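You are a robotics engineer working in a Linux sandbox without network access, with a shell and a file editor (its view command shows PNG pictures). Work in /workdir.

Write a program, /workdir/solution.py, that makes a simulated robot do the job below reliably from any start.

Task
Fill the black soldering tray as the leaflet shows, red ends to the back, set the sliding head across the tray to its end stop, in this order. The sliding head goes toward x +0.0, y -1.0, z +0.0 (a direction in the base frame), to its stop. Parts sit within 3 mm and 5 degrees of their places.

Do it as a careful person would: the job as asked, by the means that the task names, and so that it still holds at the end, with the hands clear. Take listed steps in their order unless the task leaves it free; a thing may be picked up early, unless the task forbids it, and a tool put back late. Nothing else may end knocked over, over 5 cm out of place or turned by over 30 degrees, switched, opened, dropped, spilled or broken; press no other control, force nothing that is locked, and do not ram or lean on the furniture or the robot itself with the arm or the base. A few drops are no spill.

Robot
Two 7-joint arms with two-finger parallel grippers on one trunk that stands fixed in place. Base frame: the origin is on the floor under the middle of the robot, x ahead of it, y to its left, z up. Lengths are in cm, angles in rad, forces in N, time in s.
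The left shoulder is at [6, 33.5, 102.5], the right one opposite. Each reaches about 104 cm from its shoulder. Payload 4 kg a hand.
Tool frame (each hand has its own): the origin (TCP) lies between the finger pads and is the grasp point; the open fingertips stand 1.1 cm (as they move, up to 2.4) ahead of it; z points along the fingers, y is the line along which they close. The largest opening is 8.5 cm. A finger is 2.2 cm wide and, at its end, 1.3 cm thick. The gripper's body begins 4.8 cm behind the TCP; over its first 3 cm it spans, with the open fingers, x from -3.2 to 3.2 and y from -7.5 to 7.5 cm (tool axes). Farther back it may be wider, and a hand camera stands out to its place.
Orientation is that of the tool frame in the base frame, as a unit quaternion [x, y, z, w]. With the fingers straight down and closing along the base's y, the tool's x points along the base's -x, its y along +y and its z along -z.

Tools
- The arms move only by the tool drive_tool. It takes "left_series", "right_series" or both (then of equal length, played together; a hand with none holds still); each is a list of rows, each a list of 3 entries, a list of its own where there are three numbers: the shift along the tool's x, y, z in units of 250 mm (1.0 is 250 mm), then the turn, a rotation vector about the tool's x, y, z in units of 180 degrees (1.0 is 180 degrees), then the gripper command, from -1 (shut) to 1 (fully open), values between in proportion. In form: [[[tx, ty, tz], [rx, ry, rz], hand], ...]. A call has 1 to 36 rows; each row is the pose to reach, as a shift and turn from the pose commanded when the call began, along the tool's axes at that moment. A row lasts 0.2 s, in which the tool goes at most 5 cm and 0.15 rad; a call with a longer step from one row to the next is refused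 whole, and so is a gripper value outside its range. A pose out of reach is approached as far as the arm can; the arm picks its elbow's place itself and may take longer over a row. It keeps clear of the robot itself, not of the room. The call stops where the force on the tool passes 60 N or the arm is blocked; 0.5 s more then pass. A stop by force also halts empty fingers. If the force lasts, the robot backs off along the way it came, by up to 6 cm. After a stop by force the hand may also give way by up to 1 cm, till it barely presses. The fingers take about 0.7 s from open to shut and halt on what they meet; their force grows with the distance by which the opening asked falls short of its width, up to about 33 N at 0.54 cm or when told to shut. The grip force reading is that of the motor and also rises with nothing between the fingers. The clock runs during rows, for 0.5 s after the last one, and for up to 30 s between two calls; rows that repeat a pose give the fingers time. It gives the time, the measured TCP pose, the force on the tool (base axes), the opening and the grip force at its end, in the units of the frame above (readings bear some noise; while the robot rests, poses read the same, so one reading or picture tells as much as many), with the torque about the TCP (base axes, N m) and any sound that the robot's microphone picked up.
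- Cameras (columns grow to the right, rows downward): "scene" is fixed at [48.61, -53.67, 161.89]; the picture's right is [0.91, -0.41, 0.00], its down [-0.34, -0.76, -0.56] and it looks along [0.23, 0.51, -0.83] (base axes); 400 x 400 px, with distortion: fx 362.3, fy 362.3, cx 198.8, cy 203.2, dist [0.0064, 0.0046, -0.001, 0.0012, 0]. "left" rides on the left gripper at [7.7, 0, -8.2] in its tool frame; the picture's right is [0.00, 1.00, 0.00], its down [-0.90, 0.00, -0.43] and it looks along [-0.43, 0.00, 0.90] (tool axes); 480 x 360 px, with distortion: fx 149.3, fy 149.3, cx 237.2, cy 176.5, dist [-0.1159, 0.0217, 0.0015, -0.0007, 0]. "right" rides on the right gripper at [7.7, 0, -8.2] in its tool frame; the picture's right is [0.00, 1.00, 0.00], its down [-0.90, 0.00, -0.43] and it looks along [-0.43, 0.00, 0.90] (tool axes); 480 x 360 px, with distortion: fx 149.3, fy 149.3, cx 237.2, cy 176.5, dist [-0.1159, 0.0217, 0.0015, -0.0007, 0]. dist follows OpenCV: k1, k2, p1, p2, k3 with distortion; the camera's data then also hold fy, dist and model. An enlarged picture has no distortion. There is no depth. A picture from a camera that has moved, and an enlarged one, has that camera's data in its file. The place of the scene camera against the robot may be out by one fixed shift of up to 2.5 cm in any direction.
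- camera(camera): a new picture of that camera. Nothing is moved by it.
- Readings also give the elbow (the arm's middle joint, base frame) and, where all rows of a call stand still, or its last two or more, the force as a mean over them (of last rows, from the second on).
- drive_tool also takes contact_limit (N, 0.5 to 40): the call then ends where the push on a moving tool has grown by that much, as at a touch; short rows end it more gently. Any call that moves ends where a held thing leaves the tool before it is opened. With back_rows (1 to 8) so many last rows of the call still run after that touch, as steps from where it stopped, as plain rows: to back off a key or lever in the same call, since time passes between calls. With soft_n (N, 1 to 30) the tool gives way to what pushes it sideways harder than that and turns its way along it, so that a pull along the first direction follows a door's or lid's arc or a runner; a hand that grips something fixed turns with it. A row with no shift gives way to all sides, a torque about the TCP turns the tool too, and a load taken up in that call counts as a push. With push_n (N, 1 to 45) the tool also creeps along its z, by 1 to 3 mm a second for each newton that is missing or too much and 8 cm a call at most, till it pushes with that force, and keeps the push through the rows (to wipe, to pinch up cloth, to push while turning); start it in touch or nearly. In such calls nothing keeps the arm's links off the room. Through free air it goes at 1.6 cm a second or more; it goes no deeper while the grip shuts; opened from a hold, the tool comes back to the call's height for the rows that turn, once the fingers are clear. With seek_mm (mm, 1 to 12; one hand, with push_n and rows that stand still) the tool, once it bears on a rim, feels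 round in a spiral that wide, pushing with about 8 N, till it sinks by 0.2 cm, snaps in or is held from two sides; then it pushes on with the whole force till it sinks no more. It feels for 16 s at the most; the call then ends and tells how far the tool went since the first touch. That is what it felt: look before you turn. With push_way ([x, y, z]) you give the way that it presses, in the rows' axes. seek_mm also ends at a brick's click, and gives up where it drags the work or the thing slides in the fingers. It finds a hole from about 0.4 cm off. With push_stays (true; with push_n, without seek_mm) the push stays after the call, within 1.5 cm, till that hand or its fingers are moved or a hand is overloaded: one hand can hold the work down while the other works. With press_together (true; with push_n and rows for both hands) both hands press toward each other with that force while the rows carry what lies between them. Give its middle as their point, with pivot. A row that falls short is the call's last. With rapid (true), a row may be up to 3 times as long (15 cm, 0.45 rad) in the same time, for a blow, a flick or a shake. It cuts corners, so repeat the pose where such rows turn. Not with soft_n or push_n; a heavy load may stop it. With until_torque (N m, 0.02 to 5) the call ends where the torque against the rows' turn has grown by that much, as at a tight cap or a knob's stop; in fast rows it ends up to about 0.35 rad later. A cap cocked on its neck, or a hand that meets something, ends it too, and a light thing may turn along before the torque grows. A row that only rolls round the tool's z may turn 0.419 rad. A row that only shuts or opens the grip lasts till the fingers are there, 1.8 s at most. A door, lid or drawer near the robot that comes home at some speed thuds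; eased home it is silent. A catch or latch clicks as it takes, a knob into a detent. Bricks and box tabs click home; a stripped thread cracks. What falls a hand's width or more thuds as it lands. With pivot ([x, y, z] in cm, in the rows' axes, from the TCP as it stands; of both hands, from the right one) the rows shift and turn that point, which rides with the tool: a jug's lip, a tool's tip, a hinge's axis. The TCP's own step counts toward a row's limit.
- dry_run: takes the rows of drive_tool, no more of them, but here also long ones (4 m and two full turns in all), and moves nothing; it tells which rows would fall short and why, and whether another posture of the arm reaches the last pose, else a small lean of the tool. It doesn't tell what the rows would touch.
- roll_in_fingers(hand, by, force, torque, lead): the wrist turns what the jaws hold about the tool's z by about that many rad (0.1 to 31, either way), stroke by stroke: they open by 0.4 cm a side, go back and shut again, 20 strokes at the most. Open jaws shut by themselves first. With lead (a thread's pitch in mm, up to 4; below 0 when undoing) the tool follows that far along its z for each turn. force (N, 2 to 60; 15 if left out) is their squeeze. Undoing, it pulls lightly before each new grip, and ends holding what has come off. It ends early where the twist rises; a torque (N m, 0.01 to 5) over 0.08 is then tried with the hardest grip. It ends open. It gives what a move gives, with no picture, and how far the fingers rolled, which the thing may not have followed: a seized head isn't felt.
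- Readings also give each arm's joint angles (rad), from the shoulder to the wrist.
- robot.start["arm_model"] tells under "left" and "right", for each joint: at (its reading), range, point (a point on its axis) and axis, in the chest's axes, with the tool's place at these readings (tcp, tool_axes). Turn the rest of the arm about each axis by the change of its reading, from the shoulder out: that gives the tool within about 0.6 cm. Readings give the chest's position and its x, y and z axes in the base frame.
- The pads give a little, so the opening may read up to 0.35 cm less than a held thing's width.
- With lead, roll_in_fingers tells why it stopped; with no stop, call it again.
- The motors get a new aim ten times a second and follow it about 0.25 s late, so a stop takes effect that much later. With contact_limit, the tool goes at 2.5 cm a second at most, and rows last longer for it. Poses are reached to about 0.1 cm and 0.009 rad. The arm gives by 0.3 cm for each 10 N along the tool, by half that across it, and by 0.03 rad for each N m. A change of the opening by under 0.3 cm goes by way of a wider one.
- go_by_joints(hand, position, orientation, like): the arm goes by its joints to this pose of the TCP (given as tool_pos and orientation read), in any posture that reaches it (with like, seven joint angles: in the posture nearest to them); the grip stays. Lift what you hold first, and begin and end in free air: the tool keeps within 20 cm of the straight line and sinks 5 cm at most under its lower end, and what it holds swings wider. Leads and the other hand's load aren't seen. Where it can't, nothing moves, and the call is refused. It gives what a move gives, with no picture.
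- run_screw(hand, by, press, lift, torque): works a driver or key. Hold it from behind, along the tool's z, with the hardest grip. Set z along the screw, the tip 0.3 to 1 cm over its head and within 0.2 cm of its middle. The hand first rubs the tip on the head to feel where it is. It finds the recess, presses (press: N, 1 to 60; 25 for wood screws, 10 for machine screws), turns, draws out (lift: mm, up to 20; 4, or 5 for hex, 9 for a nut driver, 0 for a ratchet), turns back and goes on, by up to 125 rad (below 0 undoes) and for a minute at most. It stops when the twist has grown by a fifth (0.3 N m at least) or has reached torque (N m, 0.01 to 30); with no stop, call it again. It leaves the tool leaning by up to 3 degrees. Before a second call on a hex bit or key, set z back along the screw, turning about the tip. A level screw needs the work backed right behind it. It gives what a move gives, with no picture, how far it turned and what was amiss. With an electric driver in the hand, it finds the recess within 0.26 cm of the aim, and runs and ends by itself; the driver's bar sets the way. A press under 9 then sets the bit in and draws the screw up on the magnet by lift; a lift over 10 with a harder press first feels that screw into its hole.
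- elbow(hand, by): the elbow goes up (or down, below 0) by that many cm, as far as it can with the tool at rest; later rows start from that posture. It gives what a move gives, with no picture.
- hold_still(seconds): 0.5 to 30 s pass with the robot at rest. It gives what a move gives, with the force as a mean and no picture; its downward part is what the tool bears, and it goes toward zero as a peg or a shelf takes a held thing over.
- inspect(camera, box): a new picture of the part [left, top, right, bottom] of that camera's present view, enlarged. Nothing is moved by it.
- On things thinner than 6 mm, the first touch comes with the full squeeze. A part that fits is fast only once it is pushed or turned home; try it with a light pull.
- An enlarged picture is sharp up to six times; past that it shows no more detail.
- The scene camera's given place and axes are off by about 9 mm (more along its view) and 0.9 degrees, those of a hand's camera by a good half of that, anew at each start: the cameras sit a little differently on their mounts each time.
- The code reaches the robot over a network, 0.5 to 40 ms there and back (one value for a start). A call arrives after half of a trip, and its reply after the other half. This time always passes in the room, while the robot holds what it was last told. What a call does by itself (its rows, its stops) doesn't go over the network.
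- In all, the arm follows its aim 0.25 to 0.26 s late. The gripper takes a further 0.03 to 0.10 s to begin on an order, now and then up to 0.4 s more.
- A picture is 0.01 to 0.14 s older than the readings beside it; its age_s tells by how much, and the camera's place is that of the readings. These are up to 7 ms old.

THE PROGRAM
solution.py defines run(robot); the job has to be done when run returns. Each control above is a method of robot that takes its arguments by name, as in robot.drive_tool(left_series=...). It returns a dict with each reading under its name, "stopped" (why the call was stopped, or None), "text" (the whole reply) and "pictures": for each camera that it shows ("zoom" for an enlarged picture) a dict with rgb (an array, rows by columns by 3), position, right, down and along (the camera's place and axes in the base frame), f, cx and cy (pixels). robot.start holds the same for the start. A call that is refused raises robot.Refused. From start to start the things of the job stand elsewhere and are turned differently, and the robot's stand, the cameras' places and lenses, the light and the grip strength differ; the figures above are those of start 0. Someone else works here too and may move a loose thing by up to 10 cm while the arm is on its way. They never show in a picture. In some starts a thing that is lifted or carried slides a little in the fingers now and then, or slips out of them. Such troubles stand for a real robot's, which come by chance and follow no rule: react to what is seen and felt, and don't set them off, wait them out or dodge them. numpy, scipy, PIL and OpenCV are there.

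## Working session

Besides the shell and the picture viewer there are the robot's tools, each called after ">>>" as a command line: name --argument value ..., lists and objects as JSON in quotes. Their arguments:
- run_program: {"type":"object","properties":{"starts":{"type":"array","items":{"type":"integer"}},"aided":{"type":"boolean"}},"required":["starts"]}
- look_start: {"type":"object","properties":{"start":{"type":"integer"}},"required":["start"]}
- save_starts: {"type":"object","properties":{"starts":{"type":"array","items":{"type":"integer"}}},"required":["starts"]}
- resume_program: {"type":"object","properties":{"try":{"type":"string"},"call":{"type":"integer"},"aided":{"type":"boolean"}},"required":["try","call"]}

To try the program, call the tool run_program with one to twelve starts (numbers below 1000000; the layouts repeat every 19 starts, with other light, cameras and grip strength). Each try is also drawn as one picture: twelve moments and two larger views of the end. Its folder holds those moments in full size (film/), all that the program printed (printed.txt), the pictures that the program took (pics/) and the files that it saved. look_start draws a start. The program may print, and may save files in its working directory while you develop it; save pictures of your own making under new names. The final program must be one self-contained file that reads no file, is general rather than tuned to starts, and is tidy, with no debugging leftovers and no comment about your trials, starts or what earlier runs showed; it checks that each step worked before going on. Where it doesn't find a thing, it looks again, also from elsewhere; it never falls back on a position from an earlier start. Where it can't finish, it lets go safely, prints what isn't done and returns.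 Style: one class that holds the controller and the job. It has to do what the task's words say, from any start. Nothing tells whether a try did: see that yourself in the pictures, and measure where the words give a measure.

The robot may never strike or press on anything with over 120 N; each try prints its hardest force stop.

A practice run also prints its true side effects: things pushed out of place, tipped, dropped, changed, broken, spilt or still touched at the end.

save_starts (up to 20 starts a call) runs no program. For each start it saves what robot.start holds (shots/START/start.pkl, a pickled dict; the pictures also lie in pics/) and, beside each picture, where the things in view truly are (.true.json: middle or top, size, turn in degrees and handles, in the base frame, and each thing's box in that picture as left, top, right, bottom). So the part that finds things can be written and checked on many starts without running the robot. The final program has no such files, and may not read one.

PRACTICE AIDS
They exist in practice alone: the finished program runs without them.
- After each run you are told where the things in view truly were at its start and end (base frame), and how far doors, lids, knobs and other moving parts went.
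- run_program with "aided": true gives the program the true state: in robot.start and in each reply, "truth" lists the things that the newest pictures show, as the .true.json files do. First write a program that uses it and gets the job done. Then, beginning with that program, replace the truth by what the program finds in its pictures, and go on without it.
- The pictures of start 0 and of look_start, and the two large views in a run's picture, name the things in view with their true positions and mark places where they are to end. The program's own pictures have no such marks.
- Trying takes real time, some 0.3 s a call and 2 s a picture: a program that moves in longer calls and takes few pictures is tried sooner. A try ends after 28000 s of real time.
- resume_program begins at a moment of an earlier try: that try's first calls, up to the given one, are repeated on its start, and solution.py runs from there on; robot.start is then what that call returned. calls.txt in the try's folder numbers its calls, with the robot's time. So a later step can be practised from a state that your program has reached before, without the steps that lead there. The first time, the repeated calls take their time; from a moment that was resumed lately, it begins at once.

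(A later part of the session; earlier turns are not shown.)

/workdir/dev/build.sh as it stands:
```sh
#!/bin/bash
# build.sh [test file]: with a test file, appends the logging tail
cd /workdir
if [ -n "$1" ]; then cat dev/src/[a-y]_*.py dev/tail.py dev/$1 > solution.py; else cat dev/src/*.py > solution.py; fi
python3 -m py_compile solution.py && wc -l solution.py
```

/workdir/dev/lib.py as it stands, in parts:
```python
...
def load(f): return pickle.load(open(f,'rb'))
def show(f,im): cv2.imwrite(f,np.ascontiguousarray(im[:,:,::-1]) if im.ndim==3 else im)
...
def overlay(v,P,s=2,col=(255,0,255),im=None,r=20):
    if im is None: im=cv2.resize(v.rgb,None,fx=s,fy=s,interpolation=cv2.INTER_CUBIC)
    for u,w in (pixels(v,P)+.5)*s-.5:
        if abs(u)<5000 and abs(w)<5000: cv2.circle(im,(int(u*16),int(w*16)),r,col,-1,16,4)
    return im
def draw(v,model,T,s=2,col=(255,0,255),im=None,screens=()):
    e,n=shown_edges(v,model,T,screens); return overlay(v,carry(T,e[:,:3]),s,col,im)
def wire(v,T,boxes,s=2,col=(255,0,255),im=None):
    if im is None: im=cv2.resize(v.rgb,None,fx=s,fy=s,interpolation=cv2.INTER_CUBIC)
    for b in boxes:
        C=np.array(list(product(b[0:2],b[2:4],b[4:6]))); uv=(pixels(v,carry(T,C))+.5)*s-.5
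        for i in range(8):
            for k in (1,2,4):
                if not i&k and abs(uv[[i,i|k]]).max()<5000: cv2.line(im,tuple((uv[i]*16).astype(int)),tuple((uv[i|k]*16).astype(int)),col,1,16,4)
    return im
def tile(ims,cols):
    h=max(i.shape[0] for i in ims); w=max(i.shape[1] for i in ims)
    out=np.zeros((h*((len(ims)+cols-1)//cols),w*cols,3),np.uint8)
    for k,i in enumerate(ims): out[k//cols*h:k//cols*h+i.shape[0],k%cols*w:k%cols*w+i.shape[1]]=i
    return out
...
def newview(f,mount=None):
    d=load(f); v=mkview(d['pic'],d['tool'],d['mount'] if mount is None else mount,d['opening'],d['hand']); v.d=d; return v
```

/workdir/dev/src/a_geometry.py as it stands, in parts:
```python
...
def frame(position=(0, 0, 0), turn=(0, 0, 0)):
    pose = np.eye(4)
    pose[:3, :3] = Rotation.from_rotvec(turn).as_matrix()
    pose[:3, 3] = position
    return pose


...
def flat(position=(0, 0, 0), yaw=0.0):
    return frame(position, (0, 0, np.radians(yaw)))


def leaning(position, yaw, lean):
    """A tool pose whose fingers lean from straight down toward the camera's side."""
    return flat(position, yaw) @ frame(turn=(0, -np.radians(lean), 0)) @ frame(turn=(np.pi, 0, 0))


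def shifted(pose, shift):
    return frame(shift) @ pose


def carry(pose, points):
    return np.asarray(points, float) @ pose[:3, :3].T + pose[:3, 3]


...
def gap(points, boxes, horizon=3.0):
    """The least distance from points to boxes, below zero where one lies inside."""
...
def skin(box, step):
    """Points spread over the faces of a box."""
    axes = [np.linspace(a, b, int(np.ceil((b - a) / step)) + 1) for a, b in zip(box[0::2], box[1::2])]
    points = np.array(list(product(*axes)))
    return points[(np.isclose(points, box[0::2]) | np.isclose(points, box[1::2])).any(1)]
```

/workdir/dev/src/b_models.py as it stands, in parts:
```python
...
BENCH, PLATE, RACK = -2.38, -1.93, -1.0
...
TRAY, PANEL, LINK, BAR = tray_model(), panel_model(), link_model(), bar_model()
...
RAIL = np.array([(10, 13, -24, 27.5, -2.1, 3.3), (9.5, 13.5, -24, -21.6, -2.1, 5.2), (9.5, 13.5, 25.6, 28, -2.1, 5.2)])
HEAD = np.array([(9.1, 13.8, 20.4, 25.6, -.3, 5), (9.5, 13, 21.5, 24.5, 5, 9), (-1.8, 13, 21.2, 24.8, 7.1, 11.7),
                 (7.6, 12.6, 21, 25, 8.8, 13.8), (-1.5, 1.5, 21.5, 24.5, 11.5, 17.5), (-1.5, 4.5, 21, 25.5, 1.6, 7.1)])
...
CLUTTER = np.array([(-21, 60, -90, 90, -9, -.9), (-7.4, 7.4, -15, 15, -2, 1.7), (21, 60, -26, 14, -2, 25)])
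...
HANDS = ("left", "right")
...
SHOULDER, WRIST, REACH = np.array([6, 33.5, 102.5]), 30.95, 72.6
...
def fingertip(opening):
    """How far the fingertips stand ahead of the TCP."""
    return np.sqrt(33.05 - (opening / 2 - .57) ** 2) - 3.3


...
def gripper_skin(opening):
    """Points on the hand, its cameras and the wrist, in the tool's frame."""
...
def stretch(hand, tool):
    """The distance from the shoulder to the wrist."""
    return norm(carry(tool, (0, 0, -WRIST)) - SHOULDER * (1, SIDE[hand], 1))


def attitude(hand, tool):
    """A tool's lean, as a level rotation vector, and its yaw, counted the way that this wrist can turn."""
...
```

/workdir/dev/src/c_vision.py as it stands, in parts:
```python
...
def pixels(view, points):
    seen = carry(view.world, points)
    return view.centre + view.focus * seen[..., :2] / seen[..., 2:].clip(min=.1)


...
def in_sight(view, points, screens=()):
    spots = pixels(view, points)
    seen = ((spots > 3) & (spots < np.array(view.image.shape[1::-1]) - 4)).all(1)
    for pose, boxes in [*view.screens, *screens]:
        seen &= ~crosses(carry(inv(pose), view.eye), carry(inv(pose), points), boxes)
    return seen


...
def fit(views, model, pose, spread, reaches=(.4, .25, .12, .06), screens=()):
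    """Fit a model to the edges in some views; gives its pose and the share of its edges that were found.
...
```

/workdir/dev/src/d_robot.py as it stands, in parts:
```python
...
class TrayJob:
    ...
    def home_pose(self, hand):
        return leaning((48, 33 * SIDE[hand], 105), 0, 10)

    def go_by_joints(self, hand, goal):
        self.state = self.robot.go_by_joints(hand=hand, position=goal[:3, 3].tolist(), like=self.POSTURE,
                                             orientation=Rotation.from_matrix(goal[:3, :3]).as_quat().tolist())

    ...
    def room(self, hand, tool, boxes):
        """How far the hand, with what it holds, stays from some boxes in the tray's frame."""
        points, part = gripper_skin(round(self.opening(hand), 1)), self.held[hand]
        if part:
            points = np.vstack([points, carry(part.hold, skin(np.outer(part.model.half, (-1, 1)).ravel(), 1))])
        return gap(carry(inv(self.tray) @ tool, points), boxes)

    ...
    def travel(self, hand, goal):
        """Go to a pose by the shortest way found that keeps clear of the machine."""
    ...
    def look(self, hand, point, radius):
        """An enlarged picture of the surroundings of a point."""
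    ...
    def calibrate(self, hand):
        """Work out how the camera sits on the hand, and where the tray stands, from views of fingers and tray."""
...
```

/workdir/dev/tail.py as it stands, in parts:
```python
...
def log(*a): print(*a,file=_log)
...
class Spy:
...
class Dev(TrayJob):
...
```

```bash
cd /workdir; cat > /tmp/w/d.py <<'E'
exec(open('/workdir/dev/lib.py').read())
from collections import defaultdict
fs=sorted(glob.glob('runs/009*/v*.pkl'))
for f in fs:
    v=newview(f)
    if v.d['who']!='run': continue
    z=v.d['tray'][2,3]; out=[]
    for m in (PANEL,LINK,BAR):
        tr=[t for t in v.d['truth'] if m.name+'' in t['name'] and 'board' not in t['name']]; E=[]
        for t in tr:
            T=flat(t['centre'],t['yaw']+(180 if m is PANEL else 0))
            if not in_sight(v,carry(T,skin(m.bounds,1))).all(): continue
            T2,q=fit([v],m,T,(.5,.5,.5,.01,.01,.2),(.3,.2,.12,.06))
            if q>.6:E.append(T2[:3,3]-T[:3,3])
        if E: out.append(f'{m.name} {len(E)} {np.mean(E,0).round(2)} sd {np.std(E,0)[2]:.2f}')
    print(f[5:-4],v.hand[0],round(z,2),round(v.focus),'|'.join(out))
E
python3 /tmp/w/d.py; python3 -c "
import pickle
d=pickle.load(open('/workdir/runs/009_start6/v007.pkl','rb'))
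print([ (t['name'],t['centre']) for t in d['truth']])"; cat /workdir/shots/6/pics/*scene*true.json | head -c 900
```

```text
009_start11/v007 l 76.38 339 panel 5 [-0.03 -0.23 -0.17] sd 0.03
009_start11/v008 l 76.38 338 panel 4 [ 0.12 -0.18 -0.22] sd 0.03
009_start11/v009 l 76.38 336 link 3 [ 0.01  0.05 -0.39] sd 0.04
009_start11/v010 l 76.38 337 link 2 [ 0.02 -0.16 -0.64] sd 0.12
009_start11/v011 l 76.38 975 link 1 [-0.12  0.01 -0.3 ] sd 0.00
009_start11/v017 r 76.4 319 panel 4 [ 0.08  0.13 -0.23] sd 0.05
009_start11/v018 r 76.4 268 panel 1 [ 0.17  0.2  -0.17] sd 0.00|bar 2 [-0.04 -0.06 -0.22] sd 0.07
009_start12/v007 l 76.31 336 panel 5 [-0.12  0.08 -0.08] sd 0.02
009_start12/v008 l 76.31 333 panel 3 [ 0.04 -0.01 -0.18] sd 0.04|link 1 [ 0.14  0.18 -0.57] sd 0.00
009_start12/v009 l 76.31 332 link 2 [ 0.01 -0.05 -0.29] sd 0.03
009_start12/v010 l 76.31 337 link 2 [ 0.11 -0.17 -0.29] sd 0.02
009_start12/v011 l 76.31 973 link 1 [ 0.07 -0.23 -0.33] sd 0.00
009_start12/v012 l 76.31 973 link 1 [ 0.05  0.   -0.13] sd 0.00
009_start12/v018 r 76.34 327 panel 4 [ 0.14  0.09 -0.22] sd 0.02
009_start12/v019 r 76.34 273 bar 2 [ 0.1   0.04 -0.05] sd 0.01
009_start15/v007 l 76.41 333 panel 5 [-0.11  0.06 -0.15] sd 0.07
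009_start15/v008 l 76.41 337 panel 3 [ 0.05 -0.07 -0.08] sd 0.03|link 2 [ 0.1   0.04 -0.24] sd 0.08
009_start15/v009 l 76.41 331 link 3 [-0.05 -0.01 -0.49] sd 0.19
009_start15/v010 l 76.41 335 link 1 [ 0.28 -0.15 -0.28] sd 0.00
009_start15/v011 l 76.41 973 link 1 [-0.04  0.09 -0.16] sd 0.00
009_start15/v017 r 76.43 323 panel 4 [-0.03 -0.06 -0.24] sd 0.07
009_start15/v018 r 76.43 271 bar 1 [ 0.13  0.15 -0.29] sd 0.00
009_start16/v007 l 76.36 313 panel 5 [ 0.03  0.03 -0.1 ] sd 0.03
009_start16/v008 l 76.36 309 panel 3 [ 0.09  0.01 -0.09] sd 0.03|link 1 [ 0.05  0.26 -0.57] sd 0.00
009_start16/v009 l 76.36 315 link 2 [-0.03  0.   -0.22] sd 0.14
009_start16/v010 l 76.36 312 link 3 [-0.16  0.09 -0.26] sd 0.23
009_start16/v011 l 76.36 969 link 1 [ 0.14  0.01 -0.49] sd 0.00
009_start16/v017 r 76.41 320 panel 5 [ 0.12 -0.   -0.09] sd 0.07
009_start16/v018 r 76.41 267 bar 2 [ 0.01  0.05 -0.26] sd 0.05
009_start6/v007 l 76.32 329 panel 5 [-0.04  0.03 -0.29] sd 0.03
009_start6/v008 l 76.32 325 panel 3 [ 0.04 -0.1  -0.28] sd 0.01|link 2 [ 0.16  0.08 -0.42] sd 0.04
009_start6/v009 l 76.32 333 link 4 [-0.06 -0.07 -0.37] sd 0.09
009_start6/v010 l 76.32 326 
009_start6/v011 l 76.32 973 link 1 [-0.01 -0.07 -0.22] sd 0.00
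009_start6/v012 l 76.32 975 link 1 [-0.12  0.09 -0.23] sd 0.00
009_start6/v018 r 76.38 328 panel 5 [-0.03 -0.01 -0.21] sd 0.04
009_start6/v019 r 76.38 274 bar 2 [-0.09  0.1  -0.23] sd 0.07
009_start7/v007 l 76.5 329 panel 5 [-0.11  0.19 -0.15] sd 0.03
009_start7/v008 l 76.5 336 panel 3 [ 0.17  0.07 -0.05] sd 0.01|link 1 [ 0.25  0.22 -0.27] sd 0.00
009_start7/v009 l 76.5 329 link 3 [-0.02  0.12 -0.28] sd 0.15
009_start7/v010 l 76.5 334 link 3 [-0.03  0.08 -0.33] sd 0.27
009_start7/v011 l 76.5 973 link 1 [ 0.18 -0.22 -0.28] sd 0.00
009_start7/v012 l 76.5 975 link 1 [-0.04  0.01 -0.06] sd 0.00
009_start7/v018 r 76.38 333 panel 4 [ 0.    0.06 -0.37] sd 0.03
009_start7/v019 r 76.38 282 panel 1 [ 0.11  0.33 -0.05] sd 0.00|bar 2 [ 0.02  0.07 -0.07] sd 0.03
[('red-ended solar panel', [55.1, 23.9, 75.5]), ('red-ended solar panel', [55.0, 17.2, 75.5]), ('red-ended solar panel', [54.9, 10.5, 75.5]), ('red-ended solar panel', [54.8, 3.8, 75.5]), ('red-ended solar panel', [54.7, -2.9, 75.5]), ('red-ended solar panel', [54.6, -9.6, 75.5]), ('red-ended solar panel', [54.5, -16.3, 75.5]), ('red-ended solar panel', [54.5, -23.0, 75.5]), ('copper link', [61.0, 28.5, 74.7]), ('copper link', [67.6, 34.0, 74.7]), ('copper link', [71.9, 36.0, 74.7]), ('hold-down bar', [73.8, -29.8, 74.6]), ('hold-down bar', [67.7, -39.2, 74.6]), ('sliding head', [76.1, 21.0, 85.6]), ('long panel board', [54.8, 0.4, 74.7]), ('new brush', [62.5, -48.0, 76.3])]
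{"time_s": 0.0, "things": [{"name": "red-ended solar panel", "centre": [55.1, 23.9, 75.5], "size": [5.8, 3.6, 0.3], "yaw": 179.0, "tilt": 0, "foot_top_z": [75.4, 75.7], "box": [138, 172, 158, 182]}, {"name": "red-ended solar panel", "centre": [55.0, 17.2, 75.5], "size": [5.8, 3.6, 0.3], "yaw": -179.0, "tilt": 0, "foot_top_z": [75.4, 75.7], "box": [142, 184, 164, 194]}, {"name": "red-ended solar panel", "centre": [54.9, 10.5, 75.5], "size": [5.8, 3.6, 0.3], "yaw": 0.0, "tilt": 0, "foot_top_z": [75.4, 75.7], "box": [147, 196, 170, 208]}, {"name": "red-ended solar panel", "centre": [54.8, 3.8, 75.5], "size": [5.8, 3.6, 0.3], "yaw": 178.0, "tilt": 0, "foot_top_z": [75.4, 75.7], "box": [152, 210, 177, 222]}, {"name": "red-ended solar panel", "centre": [54.7, -2.9, 75.5], "size": [5.8, 3.6, 0.3], "yaw": -2.0, "tilt": 0, "foot_top_z": [75.4, 75.7], "box": [158, 224, 184, 239]}, {"name": "red-en
```

```bash
cd /workdir; cat > /tmp/w/e.py <<'E'
exec(open('/workdir/dev/lib.py').read())
fs=sorted(glob.glob('runs/00[789]*/v*.pkl')); ims=[]
for f in fs:
    v=newview(f)
    if v.d['who']!='run' or v.focus<800: continue
    T=flat(v.d['point'])
    t=min([t for t in v.d['truth'] if 'link' in t['name']],key=lambda t:norm(v.d['point']-t['centre']))
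    T=flat(t['centre'],t['yaw'])
    T2,q=fit([v],LINK,T,(.5,.5,.001,.01,.01,.2),(.3,.2,.12,.06))
    T3,q3=fit([v],LINK,T,(.5,.5,.5,.01,.01,.2),(.3,.2,.12,.06))
    print(f,q,q3,(T3-T)[:3,3])
    im=draw(v,LINK,T2,3); u,w=(pixels(v,T2[:3,3])*3).astype(int)
    ims.append(im[max(0,w-200):w+200,max(0,u-200):u+200])
show('/tmp/w/o.png',tile(ims[:12],4))
E
python3 /tmp/w/e.py
```

```text
runs/007_start0/v011.pkl 0.725 0.875 [-0.096 -0.088 -0.612]
runs/008_start11/v012.pkl 1.0 1.0 [-0.113  0.02  -0.347]
runs/008_start15/v012.pkl 0.9125 0.975 [-0.    -0.127 -0.451]
runs/008_start17/v012.pkl 0.9130434782608695 0.9195402298850575 [ 0.091 -0.037 -0.425]
runs/008_start17/v013.pkl 1.0 1.0 [-0.127 -0.076 -0.252]
runs/008_start6/v012.pkl 1.0 1.0 [-0.153  0.085  0.184]
runs/008_start6/v013.pkl 1.0 1.0 [ 0.01  -0.105  0.121]
runs/009_start11/v011.pkl 0.9375 0.975 [-0.116  0.012 -0.295]
runs/009_start12/v011.pkl 0.9882352941176471 1.0 [ 0.065 -0.229 -0.326]
runs/009_start12/v012.pkl 0.9193548387096774 0.9354838709677419 [ 0.05   0.001 -0.131]
runs/009_start15/v011.pkl 0.9375 0.95 [-0.038  0.087 -0.162]
runs/009_start16/v011.pkl 0.8952380952380953 0.98989898989899 [ 0.137  0.013 -0.491]
runs/009_start6/v011.pkl 0.9375 0.9625 [-0.015 -0.07  -0.221]
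runs/009_start6/v012.pkl 1.0 1.0 [-0.12   0.088 -0.231]
runs/009_start7/v011.pkl 0.9473684210526315 0.9789473684210527 [ 0.182 -0.218 -0.278]
runs/009_start7/v012.pkl 1.0 1.0 [-0.035  0.006 -0.06 ]
```

View /tmp/w/o.png

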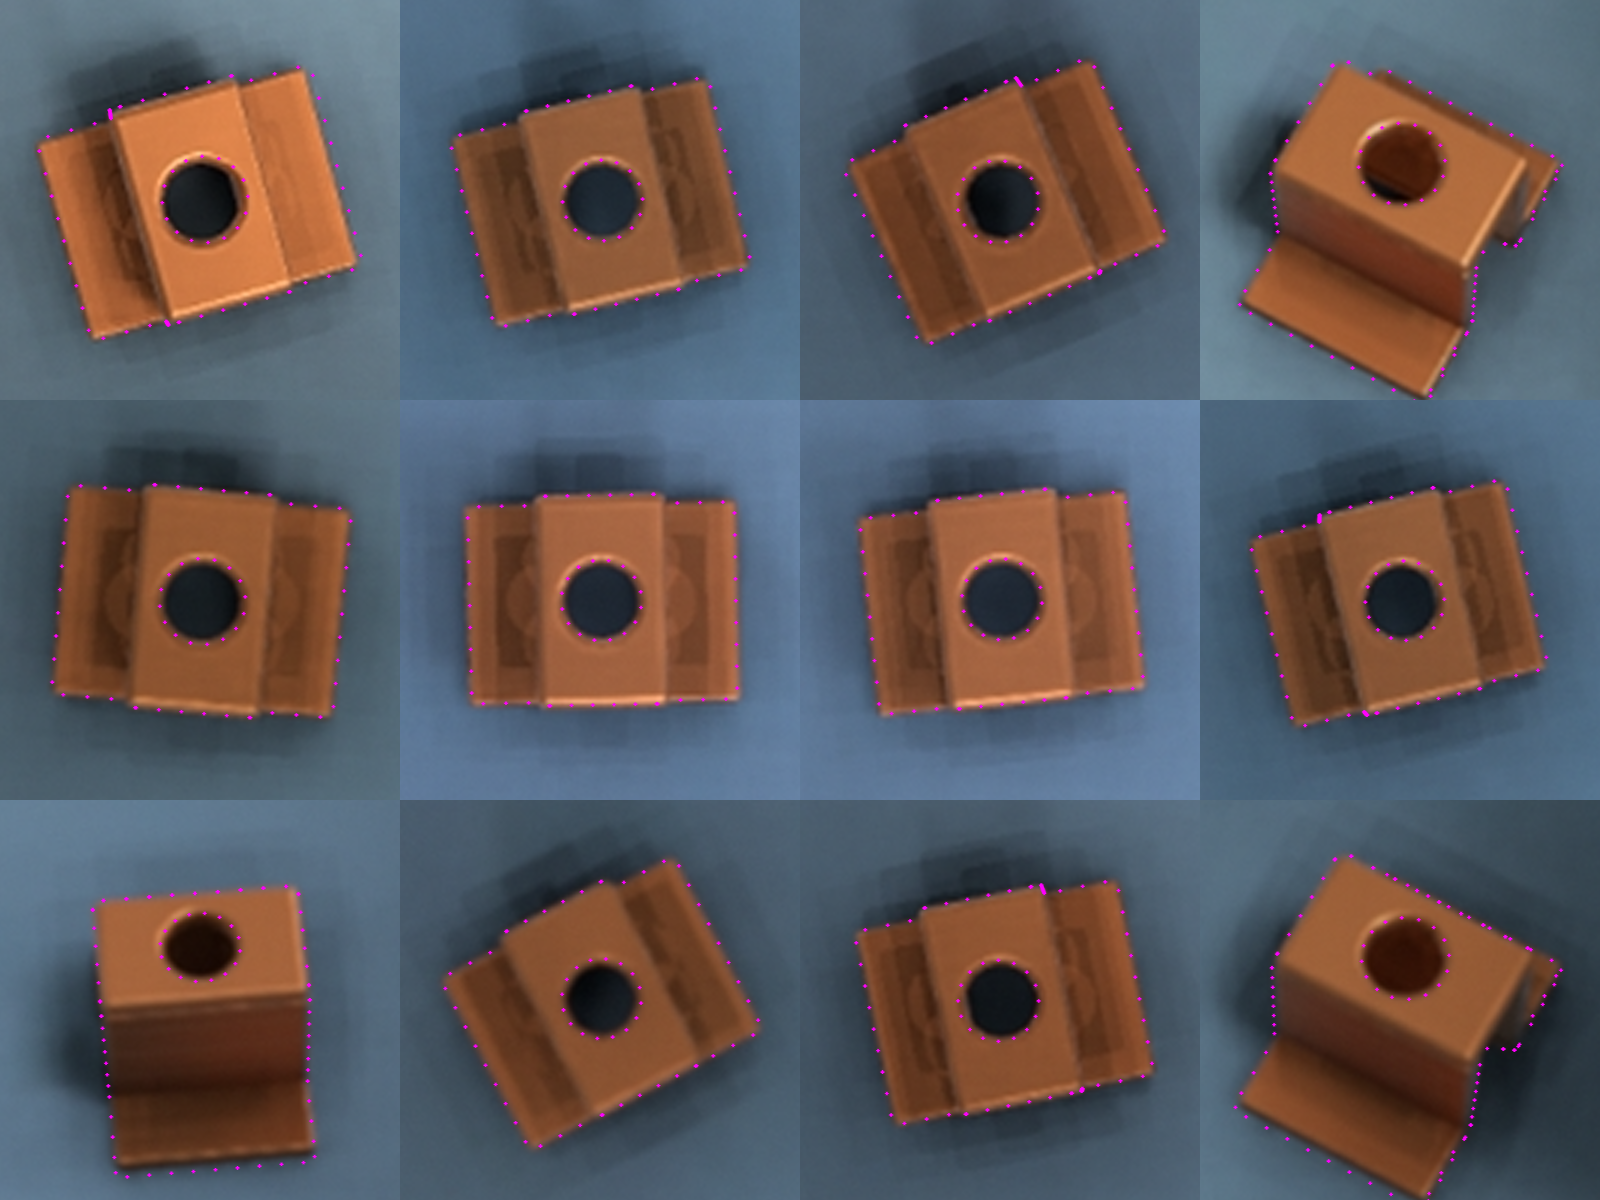

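```bash
cd /workdir; cat > /tmp/w/f.py <<'E'
exec(open('/workdir/dev/lib.py').read())
O=flat((70.52,-2.01,76.38))
def pad(width):
    z=fingertip(width)-.55; t=np.linspace(0,np.pi,9)
    P=[(x,z-d) for x in np.linspace(-1.1,1.1,12) for d in np.arange(0,2.5,.2)]+[(x,z+d) for x in np.linspace(-1.1,1.1,12) for d in (.2,.4,.55) if np.hypot(max(abs(x)-.55,0),d)<.56]
    P=np.array(P); return np.c_[P[:,0],0*P[:,0],P[:,1]]
def grasp(turn,width,low,top):
    face=carry(turn,pad(width)); side=turn[:3,1]*width/2
    rise=low-face[:,2].min()+abs(side[2])+ .8*abs(turn[2,1])*.6
    ms=[]
    for s in (1,-1):
        f=face+s*side+(0,0,rise); f=f[f[:,2]<top]
        if len(f)<3: return None
        ms.append(f.mean(0))
    m=np.mean(ms,0); return shifted(turn,(-m[0],-m[1],rise))
hard=[(89.2,19.7,36),(89.3,23.2,-11),(93,19.5,-8),(87.3,24.5,-13),(93.8,24.6,18),(89.2,24.4,36),(92.9,22.7,-21),(86.6,24.9,1),(90.5,23.1,-10),(88.1,25.1,2),(87,20,0),(87,20,-40),(87,20,40),(88,22,20),(94,19,40),(95,38,40)]
B=np.vstack([RAIL,HEAD,CLUTTER[2:]]); BEN=np.array([(-30,60,-90,90,-9,BENCH)])
for x,y,a in hard:
    P=flat((x,y,74.7),a); res=[]
    for base,skew,lean,roll in product((0,90,180,270),(0,-12,12,-24,24),range(-60,61,10),(0,-10,10,-20,20,-30,30)):
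        w=.86 if base%180==0 else 1.4
        turn=flat(yaw=base+skew)@frame(turn=(np.radians(roll),0,0))@leaning((0,0,0),0,lean)
        if stretch('left',P@shifted(turn,(0,0,1.8)))>REACH+1.5: continue
        g=grasp(turn,w,-.35,.7)
        if g is None: continue
        T=P@g; ya=np.degrees(attitude('left',T)[2])
        if stretch('left',T)>REACH or not -190<ya<100: continue
        pts=carry(inv(O)@T,gripper_skin(round(w+1.2,1)))
        c=gap(pts,B)
        if c>.5 and gap(pts,BEN)>0: res.append((abs(skew)*.5+abs(roll)+abs(lean)*.1+(base%180)/30,base,skew,lean,roll,round(c,1),round(ya)))
    res.sort(); print((x,y,a),len(res),[r[1:] for r in res[:3]])
E
time python3 /tmp/w/f.py
```

```text
(89.2, 19.7, 36) 0 []
(89.3, 23.2, -11) 0 []
(93, 19.5, -8) 0 []
(87.3, 24.5, -13) 0 []
(93.8, 24.6, 18) 0 []
(89.2, 24.4, 36) 0 []
(92.9, 22.7, -21) 0 []
(86.6, 24.9, 1) 0 []
(90.5, 23.1, -10) 0 []
(88.1, 25.1, 2) 0 []
(87, 20, 0) 0 []
(87, 20, -40) 0 []
(87, 20, 40) 0 []
(88, 22, 20) 0 []
(94, 19, 40) 0 []
(95, 38, 40) 12 [(0, -12, 40, 0, 3.0, 28), (180, -12, -40, 0, np.float64(0.9), -152), (270, 12, 50, 0, 3.0, -38)]
real	0m21.861s
user	0m20.080s
sys	0m1.957s
```

```bash
cd /workdir; cat > /tmp/w/g.py <<'E'
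src=open('/tmp/w/f.py').read().split("for x,y,a in hard:")[0]; exec(src)
for x,y,a in hard:
    P=flat((x,y,74.7),a); res=[]
    for yw,lean,roll in product(range(-190,101,10),range(-60,61,10),(0,-15,15,-30,30,-45,45)):
        w=.86
        turn=flat(yaw=yw)@frame(turn=(np.radians(roll),0,0))@leaning((0,0,0),0,lean)
        if stretch('left',flat((x,y,74.7))@shifted(turn,(0,0,1.8)))>REACH+1.5: continue
        g=grasp(turn,w,-.35,.7)
        if g is None: continue
        T=flat((x,y,74.7))@g
        if stretch('left',T)>REACH: continue
        pts=carry(inv(O)@T,gripper_skin(round(w+1.2,1)))
        c=gap(pts,B); b=gap(pts,BEN)
        if b>0: res.append((-round(c,1),yw,lean,roll,round(b,2),round(stretch('left',T),1)))
    res.sort(); print((x,y,a),len(res),[tuple(map(float,r)) for r in res[:2]], [tuple(map(float,r)) for r in res if r[3]==0][:1], [tuple(map(float,r)) for r in res if abs(r[3])==15][:1])
E
time python3 /tmp/w/g.py
```

```text
(89.2, 19.7, 36) 57 [(1.2, -50.0, 40.0, 0.0, 0.12, 69.9), (1.3, -150.0, -30.0, 0.0, 0.14, 72.6)] [(1.2, -50.0, 40.0, 0.0, 0.12, 69.9)] []
(89.3, 23.2, -11) 57 [(1.2, -20.0, 30.0, 0.0, 0.14, 68.3), (1.3, 30.0, 30.0, 0.0, 0.14, 71.7)] [(1.2, -20.0, 30.0, 0.0, 0.14, 68.3)] []
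(93, 19.5, -8) 39 [(0.4, -40.0, 40.0, 0.0, 0.12, 71.1), (0.7, 20.0, 40.0, 0.0, 0.12, 70.7)] [(0.4, -40.0, 40.0, 0.0, 0.12, 71.1)] []
(87.3, 24.5, -13) 91 [(0.9, 30.0, 10.0, -15.0, 0.02, 72.5), (1.0, -60.0, 50.0, 0.0, 0.11, 70.3)] [(1.0, -60.0, 50.0, 0.0, 0.11, 70.3)] [(0.9, 30.0, 10.0, -15.0, 0.02, 72.5)]
(93.8, 24.6, 18) 40 [(-0.4, -20.0, 40.0, 0.0, 0.12, 68.3), (-0.2, -40.0, 40.0, 0.0, 0.12, 72.1)] [(-0.4, -20.0, 40.0, 0.0, 0.12, 68.3)] []
(89.2, 24.4, 36) 57 [(1.0, -60.0, 50.0, 0.0, 0.11, 72.2), (1.2, -60.0, 60.0, 0.0, 0.11, 71.7)] [(1.0, -60.0, 50.0, 0.0, 0.11, 72.2)] []
(92.9, 22.7, -21) 44 [(0.2, -20.0, 30.0, 0.0, 0.14, 71.9), (0.4, -30.0, 40.0, 0.0, 0.12, 68.9)] [(0.2, -20.0, 30.0, 0.0, 0.14, 71.9)] []
(86.6, 24.9, 1) 101 [(0.5, 20.0, 10.0, -15.0, 0.02, 72.6), (0.7, 30.0, 10.0, -15.0, 0.02, 71.8)] [(1.0, -60.0, 60.0, 0.0, 0.11, 69.3)] [(0.5, 20.0, 10.0, -15.0, 0.02, 72.6)]
(90.5, 23.1, -10) 51 [(0.9, -20.0, 30.0, 0.0, 0.14, 69.5), (1.0, -30.0, 30.0, 0.0, 0.14, 70.5)] [(0.9, -20.0, 30.0, 0.0, 0.14, 69.5)] []
(88.1, 25.1, 2) 74 [(0.7, -60.0, 60.0, 0.0, 0.11, 70.8), (0.9, -190.0, -20.0, 0.0, 0.16, 71.6)] [(0.7, -60.0, 60.0, 0.0, 0.11, 70.8)] [(1.5, -130.0, -10.0, 15.0, 0.02, 72.5)]
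(87, 20, 0) 80 [(1.5, -180.0, -20.0, 0.0, 0.16, 71.3), (1.5, -150.0, -10.0, 15.0, 0.02, 72.6)] [(1.5, -180.0, -20.0, 0.0, 0.16, 71.3)] [(1.5, -150.0, -10.0, 15.0, 0.02, 72.6)]
(87, 20, -40) 80 [(1.5, -180.0, -20.0, 0.0, 0.16, 71.3), (1.5, -150.0, -10.0, 15.0, 0.02, 72.6)] [(1.5, -180.0, -20.0, 0.0, 0.16, 71.3)] [(1.5, -150.0, -10.0, 15.0, 0.02, 72.6)]
(87, 20, 40) 80 [(1.5, -180.0, -20.0, 0.0, 0.16, 71.3), (1.5, -150.0, -10.0, 15.0, 0.02, 72.6)] [(1.5, -180.0, -20.0, 0.0, 0.16, 71.3)] [(1.5, -150.0, -10.0, 15.0, 0.02, 72.6)]
(88, 22, 20) 66 [(1.4, -60.0, 60.0, 0.0, 0.11, 70.1), (1.4, -40.0, 30.0, 0.0, 0.14, 69.6)] [(1.4, -60.0, 60.0, 0.0, 0.11, 70.1)] []
(94, 19, 40) 34 [(0.1, -40.0, 40.0, 0.0, 0.12, 72.1), (0.4, -40.0, 50.0, 0.0, 0.11, 69.3)] [(0.1, -40.0, 40.0, 0.0, 0.12, 72.1)] []
(95, 38, 40) 35 [(-3.0, -190.0, -50.0, 0.0, 0.11, 65.5), (-3.0, -190.0, -40.0, 0.0, 0.12, 69.0)] [(-3.0, -190.0, -50.0, 0.0, 0.11, 65.5)] []
real	0m44.830s
user	0m41.371s
sys	0m3.611s
```

```bash
cd /workdir; ls runs/00[2-6]*/ | head -120 | tr '\n' ' '; cat > /tmp/w/h.py <<'E'
exec(open('/workdir/dev/lib.py').read())
O=flat((70.52,-2.01,76.38))
fs=sorted(glob.glob('runs/00[789]*/v*.pkl')); out=[]
P=carry(O,skin(np.array([7.6,13.8,20.4,28,-2,13.8]),2))
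for f in fs:
    d=load(f)
    if d['tray'] is None: continue
    v=newview(f); s=in_sight(v,P).mean()
    if s>.45: out.append((f,round(s,2),v.eye.round(0),round(v.focus)))
for o in out: print(o)
E
python3 /tmp/w/h.py
```

```text
runs/002_start1/: pics  runs/003_start1/: calls.txt film film.png leaf.pkl leaf.png leaf0.pkl leaf0.png leaf1.pkl leaf1.png leaf2.pkl leaf2.png leaf3.pkl leaf3.png leaf4.pkl leaf4.png leaf5.pkl leaf5.png leafl.pkl leafl.png leafz.pkl leafz.png pics printed.txt solution.py  runs/004_start1/: bar.pkl bar.png bar_0.pkl bar_0.png bar_1.pkl bar_1.png bar_2.pkl bar_2.png calls.txt film film.png leaf.pkl leaf.png leaf0.pkl leaf0.png leaf1.pkl leaf1.png leaf2.pkl leaf2.png leaf3.pkl leaf3.png leaf4.pkl leaf4.png leaf5.pkl leaf5.png leaf6.pkl leaf6.png leaf7.pkl leaf7.png leaf8.pkl leaf8.png link.pkl link.png link_0.pkl link_0.png link_1.pkl link_1.png link_2.pkl link_2.png pics printed.txt solution.py tray.pkl tray.png tray_0.pkl tray_0.png tray_1.pkl tray_1.png tray_2.pkl tray_2.png tray_3.pkl tray_3.png tray_4.pkl tray_4.png tray_5.pkl tray_5.png tray_6.pkl tray_6.png tray_7.pkl tray_7.png  runs/005_start1/: calls.txt film film.png pics printed.txt sc.pkl sc.png sc_l.pkl sc_l.png side.pkl side.png side_z.pkl side_z.png solution.py top.pkl top.png top_z.pkl top_z.png v0.pkl v0.png v0_0.pkl v0_0.png v0_1.pkl v0_1.png v0_2.pkl v0_2.png v0_3.pkl v0_3.png ('runs/007_start0/v010.pkl', np.float64(0.86), array([83., 34., 99.]), 323)
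('runs/008_start11/v011.pkl', np.float64(0.9), array([ 83.,  34., 100.]), 336)
('runs/008_start15/v011.pkl', np.float64(0.91), array([ 82.,  34., 100.]), 332)
('runs/008_start16/v006.pkl', np.float64(0.57), array([ 77.,  27., 112.]), 386)
('runs/008_start17/v011.pkl', np.float64(0.88), array([83., 33., 99.]), 320)
('runs/008_start2/v011.pkl', np.float64(0.92), array([ 82.,  33., 101.]), 330)
('runs/008_start6/v011.pkl', np.float64(0.91), array([ 82.,  34., 101.]), 335)
('runs/009_start11/v010.pkl', np.float64(0.91), array([ 83.,  34., 101.]), 337)
('runs/009_start12/v010.pkl', np.float64(0.91), array([ 82.,  34., 101.]), 337)
('runs/009_start15/v010.pkl', np.float64(0.91), array([ 82.,  34., 101.]), 335)
('runs/009_start16/v010.pkl', np.float64(0.81), array([ 86.,  25., 101.]), 312)
('runs/009_start6/v010.pkl', np.float64(0.91), array([ 83.,  33., 100.]), 326)
('runs/009_start7/v010.pkl', np.float64(0.81), array([ 87.,  25., 102.]), 334)
```

```bash
cd /workdir; cat > dev/t_head.py <<'E'
def run(robot):
    j=Dev(Spy(robot))
    for h in HANDS: j.go_by_joints(h,j.home_pose(h))
    h='left'; j.calibrate(h)
    c=carry(j.tray,(11.5,23.5,6))
    for pos,yaw,lean in (((80,38,90),-75,62),((86,36,90),-45,50),((76,24,102),0,30),((87,23,98),0,35),((84,8,92),35,45),((76,8,90),50,60)):
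        T=leaning(pos,yaw,lean); log('stretch',stretch(h,T))
        try:
            j.travel(h,T); j.look(h,c,11)
        except Mishap as e: log('mishap',e)
    j.travel(h,j.home_pose(h))
E
sed -i 's/part.model.half, (-1, 1)).ravel()/XX/' dev/src/d_robot.py; sed -i 's/skin(np.outer(XX, 1)/skin(part.model.bounds, 1)/' dev/src/d_robot.py; grep -n "bounds" dev/src/d_robot.py; dev/build.sh t_head.py
```

```text
59:            points = np.vstack([points, carry(part.hold, skin(part.model.bounds, 1))])
627 solution.py
```

>>> run_program --starts '[0]' --aided true

```text
start 0: the program ran to its end; ended at 71 s after 27 calls; force stops 0; side effects: none; picture: runs/010_start0/film.png
truly, at the start (base frame, cm): red-ended solar panel middle [55.1, 23.0, 75.5], turned -177.0 degrees; red-ended solar panel middle [55.4, 16.3, 75.5], turned -175.0 degrees; red-ended solar panel middle [55.7, 9.6, 75.5], turned 4.0 degrees; red-ended solar panel middle [56.1, 2.9, 75.5], turned -178.0 degrees; red-ended solar panel middle [56.4, -3.7, 75.5], turned 2.0 degrees; red-ended solar panel middle [56.7, -10.4, 75.5], turned -177.0 degrees; red-ended solar panel middle [57.1, -17.1, 75.5], turned -179.0 degrees; red-ended solar panel middle [57.4, -23.8, 75.5], turned 3.0 degrees; copper link middle [65.4, 32.3, 74.7], turned -24.0 degrees; copper link middle [69.4, 30.1, 74.7], turned 9.0 degrees; copper link middle [89.2, 19.7, 74.7], turned 36.0 degrees; hold-down bar middle [70.2, -30.8, 74.6], turned -3.0 degrees; hold-down bar middle [68.3, -36.9, 74.6], turned 7.0 degrees; sliding head middle [76.1, 21.0, 85.6], slid to 0.0 (shut 0.0, open 41.0)
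truly, at the end (base frame, cm): red-ended solar panel middle [55.1, 23.0, 75.5], turned -177.0 degrees; red-ended solar panel middle [55.4, 16.3, 75.5], turned -175.0 degrees; red-ended solar panel middle [55.7, 9.6, 75.5], turned 4.0 degrees; red-ended solar panel middle [56.1, 2.9, 75.5], turned -178.0 degrees; red-ended solar panel middle [56.4, -3.7, 75.5], turned 2.0 degrees; red-ended solar panel middle [56.7, -10.4, 75.5], turned -177.0 degrees; red-ended solar panel middle [57.1, -17.1, 75.5], turned -179.0 degrees; red-ended solar panel middle [57.4, -23.8, 75.5], turned 3.0 degrees; copper link middle [65.4, 32.3, 74.7], turned -24.0 degrees; copper link middle [69.4, 30.1, 74.7], turned 9.0 degrees; copper link middle [75.8, 29.5, 74.7], turned -14.0 degrees; copper link middle [89.2, 19.7, 74.7], turned 36.0 degrees; hold-down bar middle [70.2, -30.8, 74.6], turned -3.0 degrees; hold-down bar middle [68.3, -36.9, 74.6], turned 7.0 degrees; sliding head middle [76.1, 21.0, 85.6], slid to 0.0 (shut 0.0, open 41.0); new brush middle [62.5, -48.0, 76.3], turned -90.0 degrees
truly, parts that move: sliding head slides from 0 (shut) to 410 (open) mm: 0 at the start, 0 to 0 on the way, 0 at the end
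```

```bash
cd /workdir; tail -22 runs/010_start0/log.txt | cut -c1-200; cat > /tmp/w/h.py <<'E'
exec(open('/workdir/dev/lib.py').read())
ims=[]
for f in sorted(glob.glob('runs/010*/v*.pkl')):
    v=newview(f)
    if v.d['who']=='run': ims.append(wire(v,v.d['tray'],np.vstack([RAIL,HEAD]),1.6))
show('/tmp/w/o.png',tile(ims,2))
E
python3 /tmp/w/h.py
```

```text
  [14] look 6 calibrate left [70.3 -1.9 76.6] r=15
# sighting 0.9228295819935691 [70.611 -2.093 76.571 -0.    -0.003 -0.004]
# calib left [-0.029 -0.035  0.018 -0.005  0.003 -0.003 70.501 -2.013 76.397 -0.073] [0.046 0.065 0.067 0.026 0.041 0.027] 4 [-0.016  0.009 -0.006]
stretch 73.74237663360873
  [15] t=51.7 drive l n=27 p=[79.59, 37.82, 89.89] F=[-0.2, 0.4, -0.2] w=8.53 g=0.0 q=[-0.5, 1.6, -1.4, 0.1, 0.3, 1.7, 1.6]  
  [16] look 7 run left [82.  21.5 82.4] r=11
stretch 66.51687106175865
  [17] t=54.9 drive l n=13 p=[86.34, 36.15, 89.84] F=[-0.3, -0.2, -0.7] w=8.53 g=0.1 q=[-0.6, 1.4, -1.2, 0.8, 0.5, 0.9, 0.9]  
  [18] look 8 run left [82.  21.5 82.4] r=11
stretch 61.278862699570986
  [19] t=58.8 drive l n=17 p=[76.21, 23.99, 102.05] F=[0.3, -0.2, 0.0] w=8.53 g=0.0 q=[-0.1, 0.7, -0.6, 1.2, 0.6, 0.9, -0.5]  
  [20] look 9 run left [82.  21.5 82.4] r=11
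stretch 67.41938003158135
  [21] t=60.5 drive l n=5 p=[87.18, 23.1, 98.06] F=[-0.1, 0.6, 0.2] w=8.53 g=0.1 q=[-0.0, 1.0, -0.5, 0.8, 0.7, 0.9, -0.5]  
  [22] look 10 run left [82.  21.5 82.4] r=11
stretch 72.01650783790598
  [23] t=63.7 drive l n=13 p=[83.74, 8.08, 91.84] F=[0.2, -0.1, 0.5] w=8.53 g=0.1 q=[0.5, 1.2, -0.1, 0.5, 0.9, 1.2, -1.4]  
  [24] look 11 run left [82.  21.5 82.4] r=11
stretch 70.09023046501692
  [25] t=65.8 drive l n=8 p=[76.11, 7.79, 90.16] F=[-0.2, -0.4, -0.4] w=8.53 g=0.0 q=[0.7, 1.3, 0.1, 0.6, 1.0, 1.4, -1.8]  
  [26] look 12 run left [82.  21.5 82.4] r=11
  [27] t=70.8 drive l n=22 p=[47.73, 32.91, 104.89] F=[-0.1, 1.0, 0.2] w=8.53 g=0.1 q=[-0.4, 0.2, -0.4, 1.7, 0.1, 1.1, -0.1]  
```

View /tmp/w/o.png

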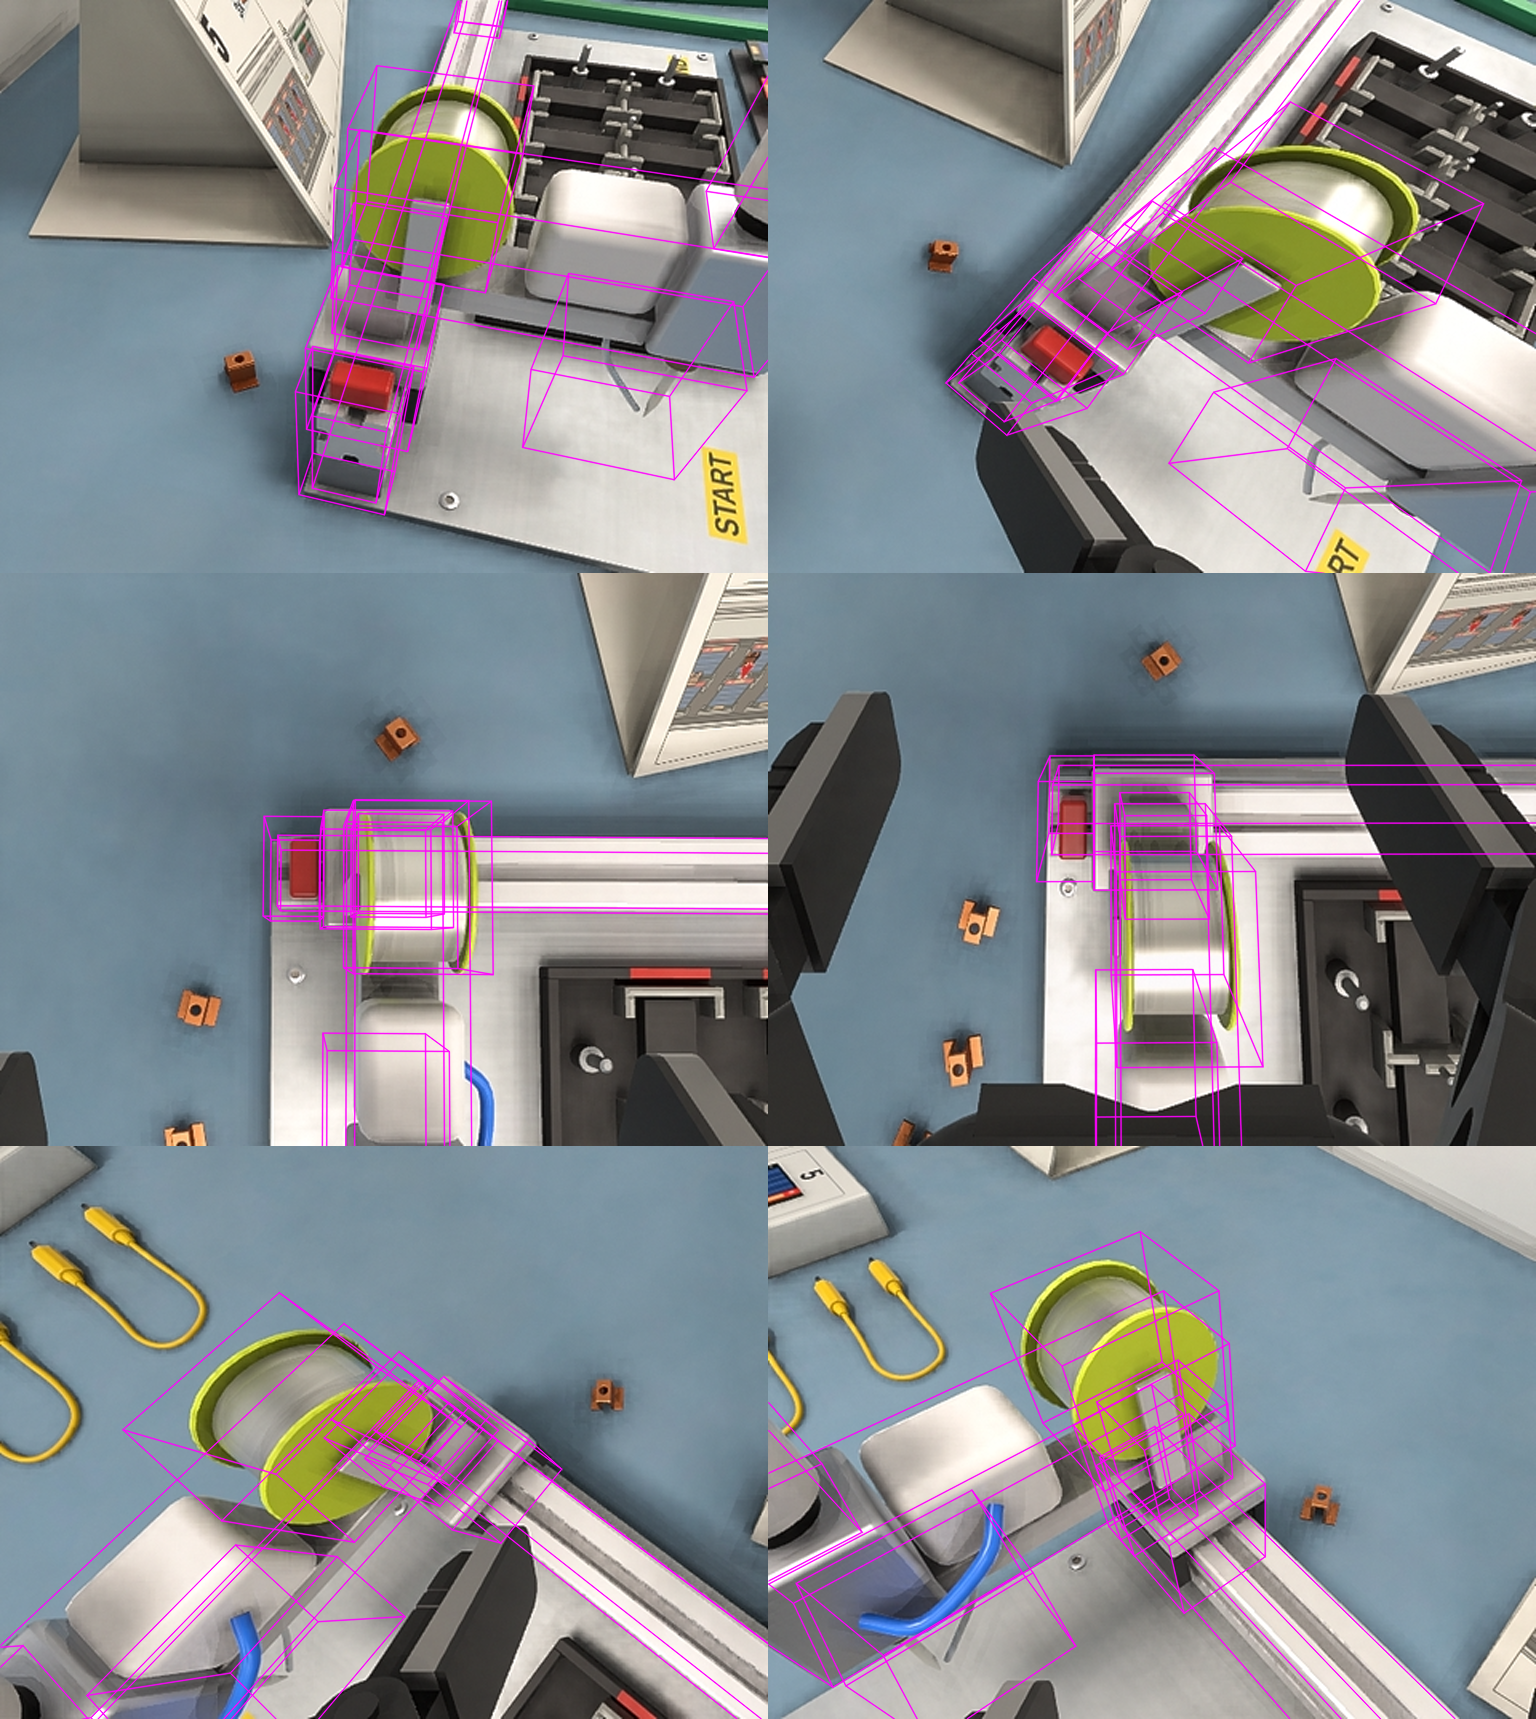

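```bash
cd /workdir; cat > /tmp/w/h.py <<'E'
exec(open('/workdir/dev/lib.py').read())
V=[newview(f) for f in sorted(glob.glob('runs/010*/v*.pkl'))]; V=[v for v in V if v.d['who']=='run']
O=V[0].d['tray']
# fit the spool flanges to lime-coloured outlines
def disc(y,cx,cz,r): t=np.linspace(0,2*np.pi,90); return np.c_[cx+r*np.cos(t),y+0*t,cz+r*np.sin(t)]
DT=[]
for v in V:
    m=((v.hsv[...,0]>26)&(v.hsv[...,0]<45)&(v.hsv[...,1]>110)).astype(np.uint8)
    n,l,s,c=cv2.connectedComponentsWithStats(m)
    p=pixels(v,carry(O,(10.1,23,11.3))); keep=[i for i in range(1,n) if norm(c[i]-p)<110 and s[i,4]>60]
    pts=np.argwhere(np.isin(l,keep))[:,::-1]; DT.append(pts)
D=np.array([(np.cos(a),np.sin(a)) for a in np.arange(0,6.28,.26)])
def res(x):
    P=carry(O,np.vstack([disc(x[0],*x[2:]),disc(x[1],*x[2:])]))
    return np.concatenate([(pixels(v,P)@D.T).max(0)-(p@D.T).max(0) for v,p in zip(V,DT)])
r=least_squares(res,[21.3,24.6,10.1,11.3,2.5],loss='soft_l1'); print(r.x,np.median(abs(r.fun)))
B=np.array([(9.3,13.7,20.6,25.4,1.8,4.7),(10.1,12.8,21.7,24.3,4.7,8.6),(2,12.8,21.7,24.3,7.1,8.6),(2.2,7.1,21.4,24.6,8.6,11.7),(9.6,10.7,21.1,24.9,7.5,11.9),(10.3,12.7,25.8,26.8,3.1,5.1),(10,13,25.6,27.5,-2,3.3)])
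ims=[]
for i in (0,1,3,5):
    v=V[i]; im=wire(v,O,B,3); overlay(v,carry(O,np.vstack([disc(r.x[0],*r.x[2:]),disc(r.x[1],*r.x[2:])])),3,(255,0,0),im)
    u,w=(pixels(v,carry(O,(10.5,23.5,7)))*3).astype(int); ims.append(im[max(0,w-400):w+400,max(0,u-380):u+380])
show('/tmp/w/o.png',tile(ims,2))
E
python3 /tmp/w/h.py
```

```text
[21.472 24.541 10.049 11.196  2.551] 1.5352355695942919
```

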